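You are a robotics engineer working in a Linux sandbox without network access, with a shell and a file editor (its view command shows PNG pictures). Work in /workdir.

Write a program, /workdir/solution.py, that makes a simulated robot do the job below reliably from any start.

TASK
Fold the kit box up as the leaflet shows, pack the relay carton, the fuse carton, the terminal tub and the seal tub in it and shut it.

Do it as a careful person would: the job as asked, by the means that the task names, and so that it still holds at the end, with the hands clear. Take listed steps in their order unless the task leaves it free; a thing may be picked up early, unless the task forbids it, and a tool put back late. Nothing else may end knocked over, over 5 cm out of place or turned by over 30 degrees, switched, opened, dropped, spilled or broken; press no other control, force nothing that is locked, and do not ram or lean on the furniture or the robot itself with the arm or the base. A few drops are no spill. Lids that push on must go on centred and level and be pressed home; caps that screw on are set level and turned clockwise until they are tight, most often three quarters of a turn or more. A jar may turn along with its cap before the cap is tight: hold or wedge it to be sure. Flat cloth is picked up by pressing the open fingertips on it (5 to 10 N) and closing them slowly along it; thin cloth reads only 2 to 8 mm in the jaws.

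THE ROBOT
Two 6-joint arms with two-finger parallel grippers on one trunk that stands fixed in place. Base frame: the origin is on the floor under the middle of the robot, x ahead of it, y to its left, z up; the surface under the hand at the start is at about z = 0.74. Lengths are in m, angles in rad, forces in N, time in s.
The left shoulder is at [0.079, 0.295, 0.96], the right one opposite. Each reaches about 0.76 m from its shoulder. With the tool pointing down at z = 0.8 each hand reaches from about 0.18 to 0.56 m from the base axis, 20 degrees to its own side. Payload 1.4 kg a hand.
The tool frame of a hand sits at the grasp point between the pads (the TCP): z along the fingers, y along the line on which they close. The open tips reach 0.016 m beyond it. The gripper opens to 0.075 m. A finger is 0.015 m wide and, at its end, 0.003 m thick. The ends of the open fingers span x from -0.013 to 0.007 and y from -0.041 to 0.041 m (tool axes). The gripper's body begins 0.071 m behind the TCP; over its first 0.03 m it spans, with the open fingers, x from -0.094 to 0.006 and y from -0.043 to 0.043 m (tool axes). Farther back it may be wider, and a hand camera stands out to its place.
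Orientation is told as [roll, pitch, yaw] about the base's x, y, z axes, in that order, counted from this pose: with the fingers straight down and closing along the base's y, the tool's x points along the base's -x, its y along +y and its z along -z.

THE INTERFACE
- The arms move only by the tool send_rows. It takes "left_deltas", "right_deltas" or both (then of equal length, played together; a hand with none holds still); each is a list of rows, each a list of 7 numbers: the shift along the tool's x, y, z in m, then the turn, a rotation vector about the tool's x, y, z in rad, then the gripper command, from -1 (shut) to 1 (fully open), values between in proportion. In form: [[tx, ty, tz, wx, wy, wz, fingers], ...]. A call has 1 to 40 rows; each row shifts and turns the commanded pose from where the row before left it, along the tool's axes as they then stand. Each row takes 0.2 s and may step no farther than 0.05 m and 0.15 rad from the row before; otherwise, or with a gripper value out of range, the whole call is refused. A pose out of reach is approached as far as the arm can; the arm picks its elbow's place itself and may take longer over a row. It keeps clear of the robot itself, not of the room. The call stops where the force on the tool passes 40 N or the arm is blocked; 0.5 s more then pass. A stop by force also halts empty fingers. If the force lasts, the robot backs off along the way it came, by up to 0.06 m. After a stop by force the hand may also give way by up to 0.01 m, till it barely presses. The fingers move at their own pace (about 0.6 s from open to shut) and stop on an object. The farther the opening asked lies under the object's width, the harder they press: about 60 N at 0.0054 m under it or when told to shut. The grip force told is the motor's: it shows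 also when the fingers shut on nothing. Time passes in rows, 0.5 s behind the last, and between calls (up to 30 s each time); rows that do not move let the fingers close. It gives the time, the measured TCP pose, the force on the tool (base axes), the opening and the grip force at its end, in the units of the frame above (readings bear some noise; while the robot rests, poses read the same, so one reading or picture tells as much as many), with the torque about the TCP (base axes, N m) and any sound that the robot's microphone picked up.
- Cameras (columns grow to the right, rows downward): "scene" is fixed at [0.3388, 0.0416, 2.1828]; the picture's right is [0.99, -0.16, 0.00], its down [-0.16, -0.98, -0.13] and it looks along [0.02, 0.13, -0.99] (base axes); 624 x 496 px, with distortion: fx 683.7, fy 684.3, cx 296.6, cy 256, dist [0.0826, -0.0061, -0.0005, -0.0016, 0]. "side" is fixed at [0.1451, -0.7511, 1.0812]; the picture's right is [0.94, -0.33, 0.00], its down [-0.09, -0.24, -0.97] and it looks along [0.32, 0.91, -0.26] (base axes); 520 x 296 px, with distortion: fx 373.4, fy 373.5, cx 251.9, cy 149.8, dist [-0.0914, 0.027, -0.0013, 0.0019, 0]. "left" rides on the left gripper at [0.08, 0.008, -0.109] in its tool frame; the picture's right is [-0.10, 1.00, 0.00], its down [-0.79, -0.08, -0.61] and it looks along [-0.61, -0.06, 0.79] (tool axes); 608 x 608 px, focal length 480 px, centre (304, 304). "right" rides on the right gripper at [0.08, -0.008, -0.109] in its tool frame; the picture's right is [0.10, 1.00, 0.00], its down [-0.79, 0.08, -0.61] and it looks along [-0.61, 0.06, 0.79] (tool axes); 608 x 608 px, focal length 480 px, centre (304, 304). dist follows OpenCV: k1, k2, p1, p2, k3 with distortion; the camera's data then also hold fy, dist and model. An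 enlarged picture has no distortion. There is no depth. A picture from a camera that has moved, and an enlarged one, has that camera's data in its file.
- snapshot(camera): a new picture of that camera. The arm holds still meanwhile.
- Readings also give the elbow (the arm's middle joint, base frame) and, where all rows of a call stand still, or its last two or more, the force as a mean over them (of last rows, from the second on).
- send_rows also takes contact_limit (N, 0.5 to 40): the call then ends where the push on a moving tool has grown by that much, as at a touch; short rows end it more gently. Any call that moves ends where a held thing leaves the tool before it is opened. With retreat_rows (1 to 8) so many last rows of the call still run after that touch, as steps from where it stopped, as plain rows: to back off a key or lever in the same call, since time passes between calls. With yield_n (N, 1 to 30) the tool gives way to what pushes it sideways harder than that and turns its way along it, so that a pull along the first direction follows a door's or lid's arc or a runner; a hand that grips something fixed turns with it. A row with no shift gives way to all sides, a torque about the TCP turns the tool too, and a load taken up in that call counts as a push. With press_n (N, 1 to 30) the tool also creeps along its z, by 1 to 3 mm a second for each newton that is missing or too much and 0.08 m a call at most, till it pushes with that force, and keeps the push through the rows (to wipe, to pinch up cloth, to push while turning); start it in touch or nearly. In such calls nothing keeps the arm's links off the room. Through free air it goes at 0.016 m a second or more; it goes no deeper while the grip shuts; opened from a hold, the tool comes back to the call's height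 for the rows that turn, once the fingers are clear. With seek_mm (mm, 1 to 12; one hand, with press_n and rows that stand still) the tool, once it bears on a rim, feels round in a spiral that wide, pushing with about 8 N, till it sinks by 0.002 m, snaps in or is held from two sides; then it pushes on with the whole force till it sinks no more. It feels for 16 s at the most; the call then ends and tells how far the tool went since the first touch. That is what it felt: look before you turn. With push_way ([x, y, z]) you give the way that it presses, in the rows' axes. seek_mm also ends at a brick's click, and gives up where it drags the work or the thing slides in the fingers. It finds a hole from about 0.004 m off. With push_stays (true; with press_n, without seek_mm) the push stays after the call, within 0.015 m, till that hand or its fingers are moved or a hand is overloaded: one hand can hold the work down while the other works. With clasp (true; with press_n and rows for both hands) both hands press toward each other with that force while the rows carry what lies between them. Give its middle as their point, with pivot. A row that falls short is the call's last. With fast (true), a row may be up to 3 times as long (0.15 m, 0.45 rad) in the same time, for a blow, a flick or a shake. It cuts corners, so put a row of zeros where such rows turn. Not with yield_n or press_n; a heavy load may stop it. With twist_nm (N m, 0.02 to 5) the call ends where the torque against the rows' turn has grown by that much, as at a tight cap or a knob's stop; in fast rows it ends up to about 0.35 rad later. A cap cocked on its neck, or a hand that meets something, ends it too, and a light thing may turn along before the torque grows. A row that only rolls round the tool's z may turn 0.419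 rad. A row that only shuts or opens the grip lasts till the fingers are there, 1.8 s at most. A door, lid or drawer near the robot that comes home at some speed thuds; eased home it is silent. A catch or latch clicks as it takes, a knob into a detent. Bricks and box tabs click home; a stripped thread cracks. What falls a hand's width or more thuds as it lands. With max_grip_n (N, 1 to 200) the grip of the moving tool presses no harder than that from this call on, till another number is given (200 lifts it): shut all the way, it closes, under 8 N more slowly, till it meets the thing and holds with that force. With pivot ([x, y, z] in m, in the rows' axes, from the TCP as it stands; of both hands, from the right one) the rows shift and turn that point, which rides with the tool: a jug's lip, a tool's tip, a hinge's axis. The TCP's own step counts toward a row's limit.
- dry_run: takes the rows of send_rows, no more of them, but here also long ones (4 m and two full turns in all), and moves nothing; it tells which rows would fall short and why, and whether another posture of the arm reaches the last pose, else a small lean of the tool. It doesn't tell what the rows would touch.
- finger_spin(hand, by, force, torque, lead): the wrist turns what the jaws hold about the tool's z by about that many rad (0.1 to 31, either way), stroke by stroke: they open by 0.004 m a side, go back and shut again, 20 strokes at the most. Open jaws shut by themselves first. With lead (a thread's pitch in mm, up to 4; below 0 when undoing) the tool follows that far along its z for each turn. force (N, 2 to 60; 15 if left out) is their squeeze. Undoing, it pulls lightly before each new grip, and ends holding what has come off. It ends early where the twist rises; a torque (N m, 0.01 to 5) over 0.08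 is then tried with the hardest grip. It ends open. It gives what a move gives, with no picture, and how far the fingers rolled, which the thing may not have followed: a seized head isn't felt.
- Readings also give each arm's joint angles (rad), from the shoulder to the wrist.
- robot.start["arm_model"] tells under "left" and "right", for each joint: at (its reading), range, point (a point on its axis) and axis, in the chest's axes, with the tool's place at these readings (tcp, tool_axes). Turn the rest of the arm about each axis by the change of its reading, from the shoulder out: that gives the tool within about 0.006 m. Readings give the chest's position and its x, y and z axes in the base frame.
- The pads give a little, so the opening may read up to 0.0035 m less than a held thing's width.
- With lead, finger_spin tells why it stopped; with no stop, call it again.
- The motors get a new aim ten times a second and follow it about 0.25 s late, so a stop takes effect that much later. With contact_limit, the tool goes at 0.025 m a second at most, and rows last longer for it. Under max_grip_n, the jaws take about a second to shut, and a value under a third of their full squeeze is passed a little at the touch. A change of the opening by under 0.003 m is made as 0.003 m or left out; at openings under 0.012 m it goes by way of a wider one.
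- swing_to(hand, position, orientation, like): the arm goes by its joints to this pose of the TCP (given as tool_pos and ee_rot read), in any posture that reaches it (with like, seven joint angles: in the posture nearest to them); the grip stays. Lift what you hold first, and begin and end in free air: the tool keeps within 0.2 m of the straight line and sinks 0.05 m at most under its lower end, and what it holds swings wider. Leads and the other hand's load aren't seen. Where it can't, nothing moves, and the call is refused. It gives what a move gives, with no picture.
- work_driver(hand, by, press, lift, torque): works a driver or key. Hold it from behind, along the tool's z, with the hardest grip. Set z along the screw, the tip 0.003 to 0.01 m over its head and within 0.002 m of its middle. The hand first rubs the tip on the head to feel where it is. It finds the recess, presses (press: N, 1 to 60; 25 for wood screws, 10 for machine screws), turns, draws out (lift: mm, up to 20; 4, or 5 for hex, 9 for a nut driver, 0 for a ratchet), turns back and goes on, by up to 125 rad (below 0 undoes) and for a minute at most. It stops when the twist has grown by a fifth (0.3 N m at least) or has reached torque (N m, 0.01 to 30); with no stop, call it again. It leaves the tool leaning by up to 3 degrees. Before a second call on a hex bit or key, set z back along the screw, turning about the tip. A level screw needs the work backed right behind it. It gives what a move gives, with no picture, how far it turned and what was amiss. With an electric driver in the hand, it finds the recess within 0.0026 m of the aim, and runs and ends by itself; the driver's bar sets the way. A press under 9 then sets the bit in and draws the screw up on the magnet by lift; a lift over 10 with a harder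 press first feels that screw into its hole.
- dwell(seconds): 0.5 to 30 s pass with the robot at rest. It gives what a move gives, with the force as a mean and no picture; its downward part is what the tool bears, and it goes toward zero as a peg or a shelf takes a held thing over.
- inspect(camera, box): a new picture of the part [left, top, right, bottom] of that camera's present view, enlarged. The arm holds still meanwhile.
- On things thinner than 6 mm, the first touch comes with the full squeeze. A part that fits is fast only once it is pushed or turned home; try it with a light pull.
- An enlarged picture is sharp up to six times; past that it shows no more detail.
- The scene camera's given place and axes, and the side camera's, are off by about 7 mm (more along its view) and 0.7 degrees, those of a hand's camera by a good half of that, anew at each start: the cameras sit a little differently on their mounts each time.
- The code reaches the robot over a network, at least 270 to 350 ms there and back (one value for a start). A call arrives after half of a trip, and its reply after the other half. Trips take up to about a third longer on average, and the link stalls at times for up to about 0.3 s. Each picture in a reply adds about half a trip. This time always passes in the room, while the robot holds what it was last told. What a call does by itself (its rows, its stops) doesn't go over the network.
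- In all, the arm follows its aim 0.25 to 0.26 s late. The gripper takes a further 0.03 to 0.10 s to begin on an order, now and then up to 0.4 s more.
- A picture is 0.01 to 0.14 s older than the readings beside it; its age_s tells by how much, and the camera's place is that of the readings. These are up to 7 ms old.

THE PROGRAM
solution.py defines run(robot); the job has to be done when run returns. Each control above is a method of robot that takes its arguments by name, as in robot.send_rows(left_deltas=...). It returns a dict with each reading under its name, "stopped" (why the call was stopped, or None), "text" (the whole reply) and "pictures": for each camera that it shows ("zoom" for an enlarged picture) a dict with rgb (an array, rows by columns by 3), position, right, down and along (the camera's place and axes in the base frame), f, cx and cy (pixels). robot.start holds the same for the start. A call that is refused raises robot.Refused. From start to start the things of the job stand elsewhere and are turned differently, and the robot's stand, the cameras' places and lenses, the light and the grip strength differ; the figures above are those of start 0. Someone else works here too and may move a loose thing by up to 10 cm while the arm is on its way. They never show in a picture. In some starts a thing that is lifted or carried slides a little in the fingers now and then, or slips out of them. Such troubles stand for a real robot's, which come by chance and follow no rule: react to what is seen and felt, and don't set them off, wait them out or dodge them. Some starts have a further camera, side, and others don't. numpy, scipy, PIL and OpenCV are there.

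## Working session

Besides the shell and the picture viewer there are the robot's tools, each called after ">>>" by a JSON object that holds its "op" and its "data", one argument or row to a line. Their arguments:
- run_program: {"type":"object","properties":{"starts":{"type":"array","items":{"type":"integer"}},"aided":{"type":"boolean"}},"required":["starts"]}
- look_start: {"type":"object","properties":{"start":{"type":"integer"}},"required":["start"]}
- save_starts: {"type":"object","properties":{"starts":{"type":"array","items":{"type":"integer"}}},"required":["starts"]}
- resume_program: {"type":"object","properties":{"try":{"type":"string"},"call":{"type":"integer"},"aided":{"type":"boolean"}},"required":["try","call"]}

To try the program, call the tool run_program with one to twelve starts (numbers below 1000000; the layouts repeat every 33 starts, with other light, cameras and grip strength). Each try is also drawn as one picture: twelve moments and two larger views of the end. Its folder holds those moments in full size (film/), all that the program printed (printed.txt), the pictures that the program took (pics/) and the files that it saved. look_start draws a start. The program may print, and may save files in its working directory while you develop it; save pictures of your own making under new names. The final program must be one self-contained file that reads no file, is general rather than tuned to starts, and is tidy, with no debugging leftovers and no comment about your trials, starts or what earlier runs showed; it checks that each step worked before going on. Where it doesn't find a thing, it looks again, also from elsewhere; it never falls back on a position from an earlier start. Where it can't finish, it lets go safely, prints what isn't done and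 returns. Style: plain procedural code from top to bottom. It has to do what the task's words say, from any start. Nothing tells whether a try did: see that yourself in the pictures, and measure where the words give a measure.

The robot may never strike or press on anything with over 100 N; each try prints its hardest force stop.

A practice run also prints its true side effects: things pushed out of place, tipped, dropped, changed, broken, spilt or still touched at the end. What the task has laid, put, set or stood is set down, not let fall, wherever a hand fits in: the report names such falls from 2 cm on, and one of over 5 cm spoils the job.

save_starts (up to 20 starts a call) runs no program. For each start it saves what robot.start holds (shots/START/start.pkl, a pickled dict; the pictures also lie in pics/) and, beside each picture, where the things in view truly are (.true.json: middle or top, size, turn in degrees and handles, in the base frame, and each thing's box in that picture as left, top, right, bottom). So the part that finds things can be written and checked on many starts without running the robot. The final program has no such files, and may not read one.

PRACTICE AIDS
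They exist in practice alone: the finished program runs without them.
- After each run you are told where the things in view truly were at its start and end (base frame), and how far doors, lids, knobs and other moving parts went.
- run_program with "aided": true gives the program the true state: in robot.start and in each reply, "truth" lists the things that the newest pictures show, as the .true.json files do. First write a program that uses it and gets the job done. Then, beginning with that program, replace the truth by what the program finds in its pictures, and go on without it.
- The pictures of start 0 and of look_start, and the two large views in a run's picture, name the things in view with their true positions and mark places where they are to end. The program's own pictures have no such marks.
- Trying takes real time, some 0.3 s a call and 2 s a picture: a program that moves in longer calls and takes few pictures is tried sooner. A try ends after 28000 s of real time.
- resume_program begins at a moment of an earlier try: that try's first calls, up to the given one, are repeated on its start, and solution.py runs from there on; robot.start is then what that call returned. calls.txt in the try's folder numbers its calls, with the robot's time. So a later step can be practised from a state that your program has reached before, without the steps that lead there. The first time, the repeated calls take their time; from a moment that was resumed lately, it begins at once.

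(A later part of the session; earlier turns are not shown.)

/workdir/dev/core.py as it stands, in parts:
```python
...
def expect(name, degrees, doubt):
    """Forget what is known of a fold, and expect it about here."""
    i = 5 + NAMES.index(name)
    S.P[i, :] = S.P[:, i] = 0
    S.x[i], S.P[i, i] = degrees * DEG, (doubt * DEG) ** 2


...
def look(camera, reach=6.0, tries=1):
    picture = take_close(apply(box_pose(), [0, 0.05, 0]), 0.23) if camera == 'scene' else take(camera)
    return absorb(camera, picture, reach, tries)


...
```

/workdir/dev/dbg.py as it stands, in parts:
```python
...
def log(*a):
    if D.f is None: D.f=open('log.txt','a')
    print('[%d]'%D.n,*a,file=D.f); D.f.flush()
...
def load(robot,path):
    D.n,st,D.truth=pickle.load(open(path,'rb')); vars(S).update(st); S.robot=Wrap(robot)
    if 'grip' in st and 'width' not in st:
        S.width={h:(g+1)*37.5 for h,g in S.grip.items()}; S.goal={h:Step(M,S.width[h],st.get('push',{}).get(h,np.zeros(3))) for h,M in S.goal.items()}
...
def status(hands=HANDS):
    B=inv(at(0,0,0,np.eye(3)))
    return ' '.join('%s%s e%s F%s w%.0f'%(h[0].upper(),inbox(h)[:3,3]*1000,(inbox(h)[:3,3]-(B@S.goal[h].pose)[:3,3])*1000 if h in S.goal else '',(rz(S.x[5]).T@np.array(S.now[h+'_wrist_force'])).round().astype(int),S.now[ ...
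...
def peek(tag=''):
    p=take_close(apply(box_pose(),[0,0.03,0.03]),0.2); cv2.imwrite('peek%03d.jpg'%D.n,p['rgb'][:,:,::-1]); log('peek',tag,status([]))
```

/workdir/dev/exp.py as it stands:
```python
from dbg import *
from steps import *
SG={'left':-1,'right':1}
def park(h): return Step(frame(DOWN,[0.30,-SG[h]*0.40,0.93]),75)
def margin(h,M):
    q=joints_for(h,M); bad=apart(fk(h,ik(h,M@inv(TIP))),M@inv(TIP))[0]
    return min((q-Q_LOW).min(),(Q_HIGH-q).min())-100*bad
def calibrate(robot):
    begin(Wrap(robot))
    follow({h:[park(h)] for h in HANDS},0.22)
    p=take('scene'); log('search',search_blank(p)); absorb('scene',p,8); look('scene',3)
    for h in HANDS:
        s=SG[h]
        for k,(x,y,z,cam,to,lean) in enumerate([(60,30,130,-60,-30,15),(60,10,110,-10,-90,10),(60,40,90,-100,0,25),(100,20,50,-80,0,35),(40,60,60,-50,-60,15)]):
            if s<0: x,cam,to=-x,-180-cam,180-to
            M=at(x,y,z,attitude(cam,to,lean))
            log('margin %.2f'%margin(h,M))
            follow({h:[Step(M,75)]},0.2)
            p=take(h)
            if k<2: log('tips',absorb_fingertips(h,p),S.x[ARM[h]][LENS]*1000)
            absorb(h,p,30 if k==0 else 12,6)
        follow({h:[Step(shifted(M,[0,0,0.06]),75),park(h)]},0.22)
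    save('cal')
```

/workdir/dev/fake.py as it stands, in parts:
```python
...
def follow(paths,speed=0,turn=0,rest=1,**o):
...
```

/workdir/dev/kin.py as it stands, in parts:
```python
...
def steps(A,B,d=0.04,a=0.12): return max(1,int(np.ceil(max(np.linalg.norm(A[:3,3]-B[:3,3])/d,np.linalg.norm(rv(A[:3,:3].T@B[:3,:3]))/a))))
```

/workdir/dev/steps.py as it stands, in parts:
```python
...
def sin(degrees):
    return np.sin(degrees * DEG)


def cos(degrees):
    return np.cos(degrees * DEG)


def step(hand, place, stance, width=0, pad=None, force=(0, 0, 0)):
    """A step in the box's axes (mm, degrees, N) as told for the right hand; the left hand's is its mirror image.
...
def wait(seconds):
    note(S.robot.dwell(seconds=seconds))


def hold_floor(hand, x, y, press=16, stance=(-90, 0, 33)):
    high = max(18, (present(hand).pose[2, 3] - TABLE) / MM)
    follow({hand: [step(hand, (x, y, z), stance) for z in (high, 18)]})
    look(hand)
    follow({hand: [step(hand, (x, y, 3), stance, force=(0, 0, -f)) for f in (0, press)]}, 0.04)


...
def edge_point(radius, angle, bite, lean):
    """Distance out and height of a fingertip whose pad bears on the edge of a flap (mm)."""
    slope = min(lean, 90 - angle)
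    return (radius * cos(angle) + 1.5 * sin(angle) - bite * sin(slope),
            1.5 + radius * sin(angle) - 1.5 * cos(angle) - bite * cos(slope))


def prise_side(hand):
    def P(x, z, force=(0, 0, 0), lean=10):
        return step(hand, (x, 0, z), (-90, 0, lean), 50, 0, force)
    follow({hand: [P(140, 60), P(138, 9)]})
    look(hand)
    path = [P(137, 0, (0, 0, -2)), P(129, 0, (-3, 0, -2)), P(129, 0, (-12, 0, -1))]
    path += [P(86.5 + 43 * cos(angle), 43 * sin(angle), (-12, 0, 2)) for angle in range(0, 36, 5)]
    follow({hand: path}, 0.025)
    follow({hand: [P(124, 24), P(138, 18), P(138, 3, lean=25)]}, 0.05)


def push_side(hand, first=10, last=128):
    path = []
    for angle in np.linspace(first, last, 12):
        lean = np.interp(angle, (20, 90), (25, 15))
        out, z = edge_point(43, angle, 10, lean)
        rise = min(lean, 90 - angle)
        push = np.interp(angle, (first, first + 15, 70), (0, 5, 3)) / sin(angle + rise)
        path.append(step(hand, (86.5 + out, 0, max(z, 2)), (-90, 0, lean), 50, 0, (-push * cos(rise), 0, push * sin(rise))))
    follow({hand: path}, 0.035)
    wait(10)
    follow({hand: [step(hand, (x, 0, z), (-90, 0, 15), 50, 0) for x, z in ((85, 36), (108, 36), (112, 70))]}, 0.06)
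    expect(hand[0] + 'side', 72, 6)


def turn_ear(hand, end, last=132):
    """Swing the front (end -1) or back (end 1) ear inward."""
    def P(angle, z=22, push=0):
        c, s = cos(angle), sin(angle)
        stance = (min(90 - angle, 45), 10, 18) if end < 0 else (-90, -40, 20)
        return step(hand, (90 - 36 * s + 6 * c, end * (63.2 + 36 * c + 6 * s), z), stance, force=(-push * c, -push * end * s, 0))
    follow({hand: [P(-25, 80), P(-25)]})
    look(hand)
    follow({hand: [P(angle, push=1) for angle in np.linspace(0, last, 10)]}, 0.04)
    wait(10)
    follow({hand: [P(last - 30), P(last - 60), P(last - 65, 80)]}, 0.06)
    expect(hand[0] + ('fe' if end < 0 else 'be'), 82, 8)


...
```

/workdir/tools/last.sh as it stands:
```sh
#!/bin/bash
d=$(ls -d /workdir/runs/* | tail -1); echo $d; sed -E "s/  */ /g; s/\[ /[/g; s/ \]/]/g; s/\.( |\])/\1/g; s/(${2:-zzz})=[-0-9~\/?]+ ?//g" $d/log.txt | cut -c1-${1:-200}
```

```bash
cd /workdir && tools/last.sh 190 'rbe|lbe'
```

```text
/workdir/runs/029_start24
[104] lift_hand L[-33.7 12.4 86.5] e[2.3 -1.6 1.5] F[-1 0 -2] w0 | rside=73 lside=68 rfe=82 lfe=80 front=17 (428 2 742 y-90 t0)
[105] hold_side L[-92.7 -3.3 24.4] e[1.3 -0.3 -0.6] F[-1 0 2] w40 | lside=68 rfe=82 lfe=80 front=17 (428 2 742 y-90 t0)
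[106] look left True fit 0.90 n 349 0.1s jump [-0 -1.1 -0.6] box [419.6 1.4] -89.7 (428 2 742 y-90 t0) rside=73~1/? lside=68~0/68 rfe=82~1/82 lfe=80~1/80 front=17~1/17
[107] hold_side L[-81.8 5 13.7] e[4.7 8 10.7] F[-5 -2 25] w2 | lside=89 rfe=82 lfe=80 front=16 (430 -2 741 y-89 t0)
[107] CHECKPOINT side call 107 clock 306.1 real 45
[108] roll_front R[28.1 -156.8 2.7] e[2.1 -1.8 -0.3] F[-2 0 1] w0 | lside=89 rfe=82 lfe=80 front=14 (430 -2 741 y-89 t0)
[109] roll_front R[25.9 -145.5 21.2] e[-0.1 5.6 3.8] F[0 -7 1] w0 | rside=73 lside=89 rfe=82 lfe=80 front=21 (430 -2 741 y-89 t0)
[110] roll_front R[27.2 -132 45.1] e[1.2 8.7 7] F[2 -4 -1] w0 | rside=73 lside=88 rfe=82 lfe=83 front=33 top=6 inner=5 (430 -2 741 y-89 t0)
[111] roll_front R[27.2 -118.6 59.2] e[1.2 7.9 4.5] F[0 -2 -2] w0 | rside=73 lside=89 rfe=82 lfe=85 front=45 top=6 inner=5 (430 -2 742 y-89 t0)
[112] roll_front R[26.6 -104.2 69.6] e[0.6 4 1.5] F[0 -3 -4] w0 | rside=73 lside=89 rfe=82 lfe=87 front=57 top=7 inner=6 (430 -2 742 y-89 t0)
[113] roll_front R[26.1 -86.9 75.4] e[0.5 4.8 1] F[3 -5 1] w14 | rside=72 lside=89 rfe=84 lfe=88 front=75 top=7 inner=6 (430 -2 742 y-89 t0)
[114] roll_front R[26 -68.6 76.3] e[0.5 6.1 1.2] F[2 -6 1] w24 | rside=72 lside=89 rfe=92 lfe=90 front=91 top=9 inner=8 (430 -2 741 y-89 t0)
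[115] roll_front R[27.1 -55.9 70] e[1.6 11.3 -1.8] F[1 -9 2] w32 | rside=72 lside=89 rfe=99 lfe=95 front=91 top=30 inner=13 (430 -2 741 y-89 t0)
[116] roll_front R[26.7 -53.1 64.9] e[1 6 -0.3] F[1 -4 4] w36 | rside=73 lside=89 rfe=104 lfe=96 front=91 top=44 inner=13 (431 -2 741 y-89 t0)
[117] roll_front R[26.5 -48.9 54.8] e[0.5 3.6 0.2] F[1 -4 5] w38 | rside=80 lside=89 rfe=113 lfe=97 front=91 top=65 inner=13 (431 -2 741 y-89 t0)
[118] roll_front R[27.2 -49.9 40.9] e[1.2 1.3 -1.8] F[-1 1 10] w39 | rside=92 lside=89 rfe=113 lfe=90 front=91 top=86 inner=13 (431 -2 741 y-89 t0)
[119] peek | rside=92 lside=89 rfe=113 lfe=90 front=91 top=86 inner=13 (431 -2 741 y-89 t0)
[120] roll_front R[28.7 -53 38.1] e[2.7 -1 5.2] F[0 4 16] w36 | rside=92 lside=89 rfe=112 lfe=90 front=90 top=87 inner=14 (431 -2 741 y-89 t0)
[121] roll_front R[27 -51.9 38.7] e[1 3.3 13] F[4 2 17] w33 | rside=92 lside=89 rfe=111 lfe=90 front=90 top=86 inner=15 (430 -2 741 y-89 t0)
[122] peek | rside=92 lside=89 rfe=111 lfe=90 front=90 top=86 inner=15 (430 -2 741 y-89 t0)
[123] roll_front R[25.9 -52 40.3] e[-0.1 6.5 19.5] F[5 -2 16] w28 | rside=92 lside=89 rfe=110 lfe=90 front=90 top=85 inner=17 (430 -2 741 y-89 t0)
[124] roll_front R[25.1 -54.1 43] e[-0.9 6.1 24] F[5 -2 13] w20 | rside=92 lside=89 rfe=110 lfe=90 front=91 top=86 inner=15 (430 -2 741 y-89 t0)
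[126] L[-81.3 5.6 13.5] e[5.2 8.6 10.5] F[-4 -2 25] w2 R[23.1 -54 46.2] e[-2.9 6.2 27.2] F[5 0 13] w0 | rside=88 lside=89 rfe=102 lfe=90 front=91 top=84 inner=6 (431 -2 741 y-89 t0)
[127] peek | rside=88 lside=89 rfe=102 lfe=90 front=91 top=84 inner=6 (431 -2 741 y-89 t0)
[129] lift_hand R[28.1 -60.4 84.4] e[2.1 -0.2 -0.6] F[0 1 -1] w30 | rside=74 lside=89 rfe=82 lfe=86 front=52 top=52 inner=5 (431 -2 741 y-89 t0)
[130] lift_hand R[27.6 -59.5 85.8] e[1.6 0.7 0.8] F[0 0 -3] w30 | rside=74 lside=89 rfe=82 lfe=86 front=52 top=52 inner=5 (431 -2 741 y-89 t0)
[131] stand_by R[171.9 -0.5 84.3] e[1.9 -0.5 -0.7] F[0 -1 2] w0 | rside=74 lside=89 rfe=82 lfe=86 front=52 top=52 inner=5 (431 -3 741 y-89 t0)
[132] STOPPED stopped in row 1 (left hand): the force on the tool passed its limit at 40 N (the readings are from after the stop); the commanded pose is now the measured one
[132] TEXT ['stops so far: 1, the hardest at 40 N', 'stopped in row 1 (left hand): the force on the tool passed its limit at 40 N (the readings are from after the stop); the commanded pose i
[133] TEXT ['left hand out of reach, approached as far as the arm can: row 9 (row 9: joint 4 at its end (1 is at the shoulder); short by 0.013 m and 0.017 rad)', 'stops so far: 1, the hardes
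```

```bash
cd /workdir
python3 - <<'E'
s=open('/workdir/dev/steps.py').read()
a=s.index('def prise_side'); b=s.index('def turn_ear')
s=s[:a]+'''def prise_side(hand):
    def P(x, z, force=(0, 0, 0), lean=10):
        return step(hand, (x, 0, z), (-90, 0, lean), 36, 0, force)
    follow({hand: [P(140, 70), P(137, 9)]})
    look(hand)
    follow({hand: [P(135, 0, (0, 0, -4)), P(129, 0, (-10, 0, -4))]}, 0.03, rest=2)
    follow({hand: [P(129, 0, (-10, 0, 0)), P(128.5, 5, (-10, 0, 2)), P(127.5, 11, (-9, 0, 2))]}, 0.02, rest=10)
    follow({hand: [P(128.5, 6, (-3, 0, 0)), P(131, 3), P(139, 5)]}, 0.02)


def push_side(hand, first=0, last=128, top=3):
    def P(angle, push):
        lean = np.interp(angle, (20, 90, 150), (25, 15, 5))
        out, z = edge_point(43, angle, np.interp(angle, (5, 60, 110), (3, 7, 10)), lean)
        rise = min(lean, 90 - angle)
        return step(hand, (86.5 + out, 0, max(z, 0)), (-90, 0, lean), 36, 0, (-push * cos(rise), 0, push * sin(rise)))
    if first == 0:
        follow({hand: [step(hand, (x, 0, 0), (-90, 0, 25), 36, 0, (-f, 0, -3)) for x, f in ((137, 0), (129, 7))]}, 0.03, rest=2)
    angles = np.linspace(first + 8, last, int((last - first) / 10) + 1)
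    follow({hand: [P(a, np.interp(a, (20, 45, 70, 120, 140), (8, 4, 3, 3, top))) for a in angles]}, 0.035)


def leave_side(hand, last):
    path = []
    for angle in np.linspace(last, 70, 7):
        out, z = edge_point(43, angle, 10, 12)
        path.append(step(hand, (86.5 + out, 0, z), (-90, 0, 12), 36, 0))
    follow({hand: path + [step(hand, (104, 0, 70), (-90, 0, 15), 36, 0)]}, 0.03)
    expect(hand[0] + 'side', 82, 6)


'''+s[b:]
open('/workdir/dev/steps.py','w').write(s)
E
cat > solution.py <<'E'
import sys; sys.path.insert(0,'/workdir/dev')
from exp import *
def run(robot):
    load(robot,'/workdir/runs/011_start24/ck_cal.pkl')
    hold_floor('left', 45, 0)
    prise_side('right')
    push_side('right',0,125)
    for a,f in ((135,5),(145,7),(155,10),(165,14)):
        push_side('right',a-10,a,f)
    wait(10); log(status()); peek()
    leave_side('right',150)
    wait(20); log(status())
E
```

```text
(no output)
```

>>> {"op": "resume_program", "data": {
  "try": "011_start24",
  "call": 25,
  "aided": true
}}

```text
start 24: the program ran to its end; ended at 119 s after 18 calls; force stops 0; side effects: kit box is still touched; picture: runs/030_start24/film.png
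truly, at the start (base frame, m): kit box middle [0.393, 0.037, 0.741], turned -81.0 degrees; relay carton middle [0.569, 0.239, 0.755], turned -139.0 degrees; kit box inside top [0.395, 0.038, 0.743], turned -81.0 degrees; fuse carton middle [0.562, 0.323, 0.75], turned -135.0 degrees; terminal tub middle [0.363, -0.221, 0.753], turned -41.0 degrees; seal tub middle [0.435, -0.215, 0.751], turned 36.0 degrees; kit box right front ear middle [0.321, -0.084, 0.741], turned to -0.0 degrees (shut 90.0, open 0.0); kit box right side middle [0.411, -0.069, 0.741], turned to 0.0 degrees (shut 90.0, open 0.0); kit box front wall middle [0.306, 0.023, 0.741], turned to -0.0 degrees (shut 90.0, open 0.0); kit box wall top middle [0.281, 0.019, 0.741], turned to -0.0 degrees (shut 90.0, open 0.0); kit box inner wall middle [0.257, 0.015, 0.741], turned to -0.0 degrees (shut 90.0, open 0.0); kit box right back ear middle [0.497, -0.055, 0.741], turned to 0.0 degrees (shut 90.0, open 0.0); kit box back wall middle [0.48, 0.052, 0.741], turned to -0.0 degrees (shut 90.0, open 0.0); kit box left front ear middle [0.286, 0.129, 0.741], turned to -0.0 degrees (shut 90.0, open 0.0); kit box left side middle [0.375, 0.144, 0.741], turned to 0.0 degrees (shut 90.0, open 0.0); kit box right lid wing middle [0.581, -0.031, 0.741], turned to 0.0 degrees (shut 90.0, open 0.0)
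truly, at the end (base frame, m): kit box middle [0.393, 0.037, 0.741], turned -81.0 degrees; relay carton middle [0.569, 0.239, 0.755], turned -139.0 degrees; kit box inside top [0.395, 0.037, 0.743], turned -81.0 degrees; fuse carton middle [0.562, 0.323, 0.75], turned -135.0 degrees; terminal tub middle [0.363, -0.221, 0.753], turned -41.0 degrees; seal tub middle [0.435, -0.215, 0.751], turned 36.0 degrees; kit box left side middle [0.376, 0.144, 0.742], turned to 0.0 degrees (shut 90.0, open 0.0); kit box right side middle [0.411, -0.07, 0.742], turned to 0.0 degrees (shut 90.0, open 0.0); kit box front wall middle [0.306, 0.023, 0.742], turned to 0.0 degrees (shut 90.0, open 0.0); kit box left back ear middle [0.462, 0.158, 0.742], turned to 0.0 degrees (shut 90.0, open 0.0); kit box left front ear middle [0.287, 0.129, 0.742], turned to -0.0 degrees (shut 90.0, open 0.0); kit box back wall middle [0.48, 0.051, 0.741], turned to 0.0 degrees (shut 90.0, open 0.0); kit box right back ear middle [0.497, -0.055, 0.742], turned to 0.0 degrees (shut 90.0, open 0.0); kit box wall top middle [0.282, 0.019, 0.742], turned to -0.0 degrees (shut 90.0, open 0.0); kit box right front ear middle [0.322, -0.084, 0.742], turned to 0.0 degrees (shut 90.0, open 0.0); kit box inner wall middle [0.257, 0.015, 0.742], turned to -0.0 degrees (shut 90.0, open 0.0)
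truly, parts that move: kit box right front ear turns from 90 (shut) to 0 (open) degrees: -0 at the start, -0 to -0 on the way, 0 at the end; kit box right side turns from 90 (shut) to 0 (open) degrees: 0 at the start, 0 to 10.7 on the way, 0 at the end; kit box front wall turns from 90 (shut) to 0 (open) degrees: -0 at the start, -0 to -0 on the way, 0 at the end; kit box wall top turns from 90 (shut) to 0 (open) degrees: -0 at the start, -0 to -0 on the way, -0 at the end; kit box inner wall turns from 90 (shut) to 0 (open) degrees: -0 at the start, -0 to -0 on the way, -0 at the end; kit box right back ear turns from 90 (shut) to 0 (open) degrees: 0 at the start, 0 to 0 on the way, 0 at the end; kit box back wall turns from 90 (shut) to 0 (open) degrees: -0 at the start, -0 to -0 on the way, 0 at the end; kit box left front ear turns from 90 (shut) to 0 (open) degrees: -0 at the start, -0 to -0 on the way, -0 at the end
```

```bash
cd /workdir && tools/last.sh 190
```

```text
/workdir/runs/030_start24
[26] hold_floor L[-47 -2.2 15.3] e[-2 -2.2 -2.7] F[0 1 2] w0 | (393 37 741 y-81 t0)
[27] look left True fit 0.85 n 433 0.1s jump [0.3 0 0.5] box [384.8 34.2] -80.7 (393 37 741 y-81 t0) 
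[28] hold_floor L[-48.1 -2.1 4] e[-3.1 -2.1 1] F[-3 0 22] w0 | (393 37 741 y-81 t0)
[29] prise_side R[120.2 0.5 12.6] e[0.9 0.5 0.5] F[0 1 1] w36 | (393 37 741 y-81 t0)
[30] look right True fit 0.89 n 380 0.1s jump [-0.5 -0.5 0.1] box [384.9 34.1] -80.7 (393 37 741 y-81 t0) 
[31] prise_side R[107.3 -2.1 4.9] e[-4 -2.1 1.8] F[13 -6 5] w37 | (393 37 741 y-81 t0)
[32] prise_side R[106.2 -2.2 13.2] e[-3.6 -2.2 -0.9] F[10 0 -4] w37 | rside=11 (393 38 741 y-81 t0)
[33] prise_side R[121.5 -2.1 5.7] e[0.3 -2.1 -2.4] F[-2 4 -2] w36 | (393 38 741 y-81 t0)
[34] push_side R[110.3 1.3 10.4] e[-2.4 1.3 2.8] F[10 -4 6] w37 | (393 37 741 y-81 t0)
[35] push_side R[37.4 0.4 30.2] e[-13.7 0.4 -2.1] F[3 -5 1] w36 | (393 37 741 y-81 t0)
[36] push_side R[29.8 -0.8 22.6] e[-16.6 -0.8 -5.7] F[3 -4 0] w36 | (393 37 741 y-81 t0)
[37] push_side R[22.8 -1.9 10.3] e[-19.7 -1.9 -13.1] F[2 -4 2] w36 | (393 37 741 y-81 t0)
[38] push_side R[22.4 -2.3 6.8] e[-16.9 -2.3 -11.6] F[2 1 7] w36 | (393 37 741 y-81 t0)
[39] push_side R[23.3 -2.4 5.2] e[-13.8 -2.4 -7.9] F[2 -2 13] w36 | (393 37 741 y-81 t0)
[40] L[-47.7 -2.2 3.4] e[-2.6 -2.2 0.4] F[-3 0 22] w0 R[23.3 -2.4 5.2] e[-13.8 -2.4 -7.9] F[2 -2 13] w36 | (393 37 741 y-81 t0)
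[41] peek | (393 37 741 y-81 t0)
[42] leave_side R[87.4 -0.8 71.7] e[0.8 -0.8 -3] F[0 0 -2] w36 | (393 37 741 y-81 t0)
[43] L[-47.3 -2.1 3.4] e[-2.3 -2.1 0.4] F[-2 0 21] w0 R[87.5 0.8 74] e[0.8 0.8 -0.7] F[-1 1 -1] w36 | (393 37 741 y-81 t0)
```

```bash
cd /workdir; ls; wc -l dev/*.py tools/*
```

```text
dev
pics
runs
shots
solution.py
start0
tools
view
   83 dev/box.py
   29 dev/clash.py
  722 dev/core.py
   81 dev/dbg.py
   23 dev/exp.py
   56 dev/fake.py
   48 dev/kin.py
  171 dev/steps.py
   31 tools/col.py
   20 tools/fric.py
    9 tools/fric2.py
   25 tools/geo.py
   34 tools/hid.py
   30 tools/holder.py
   19 tools/kfit.py
   15 tools/kinfit.py
    2 tools/last.sh
   11 tools/mont.py
   22 tools/plans.py
   46 tools/pnp.py
   20 tools/probes.py
   19 tools/prof.py
   15 tools/rect.py
    5 tools/reh.py
   18 tools/sheet.py
   20 tools/tips.py
 1574 total
```

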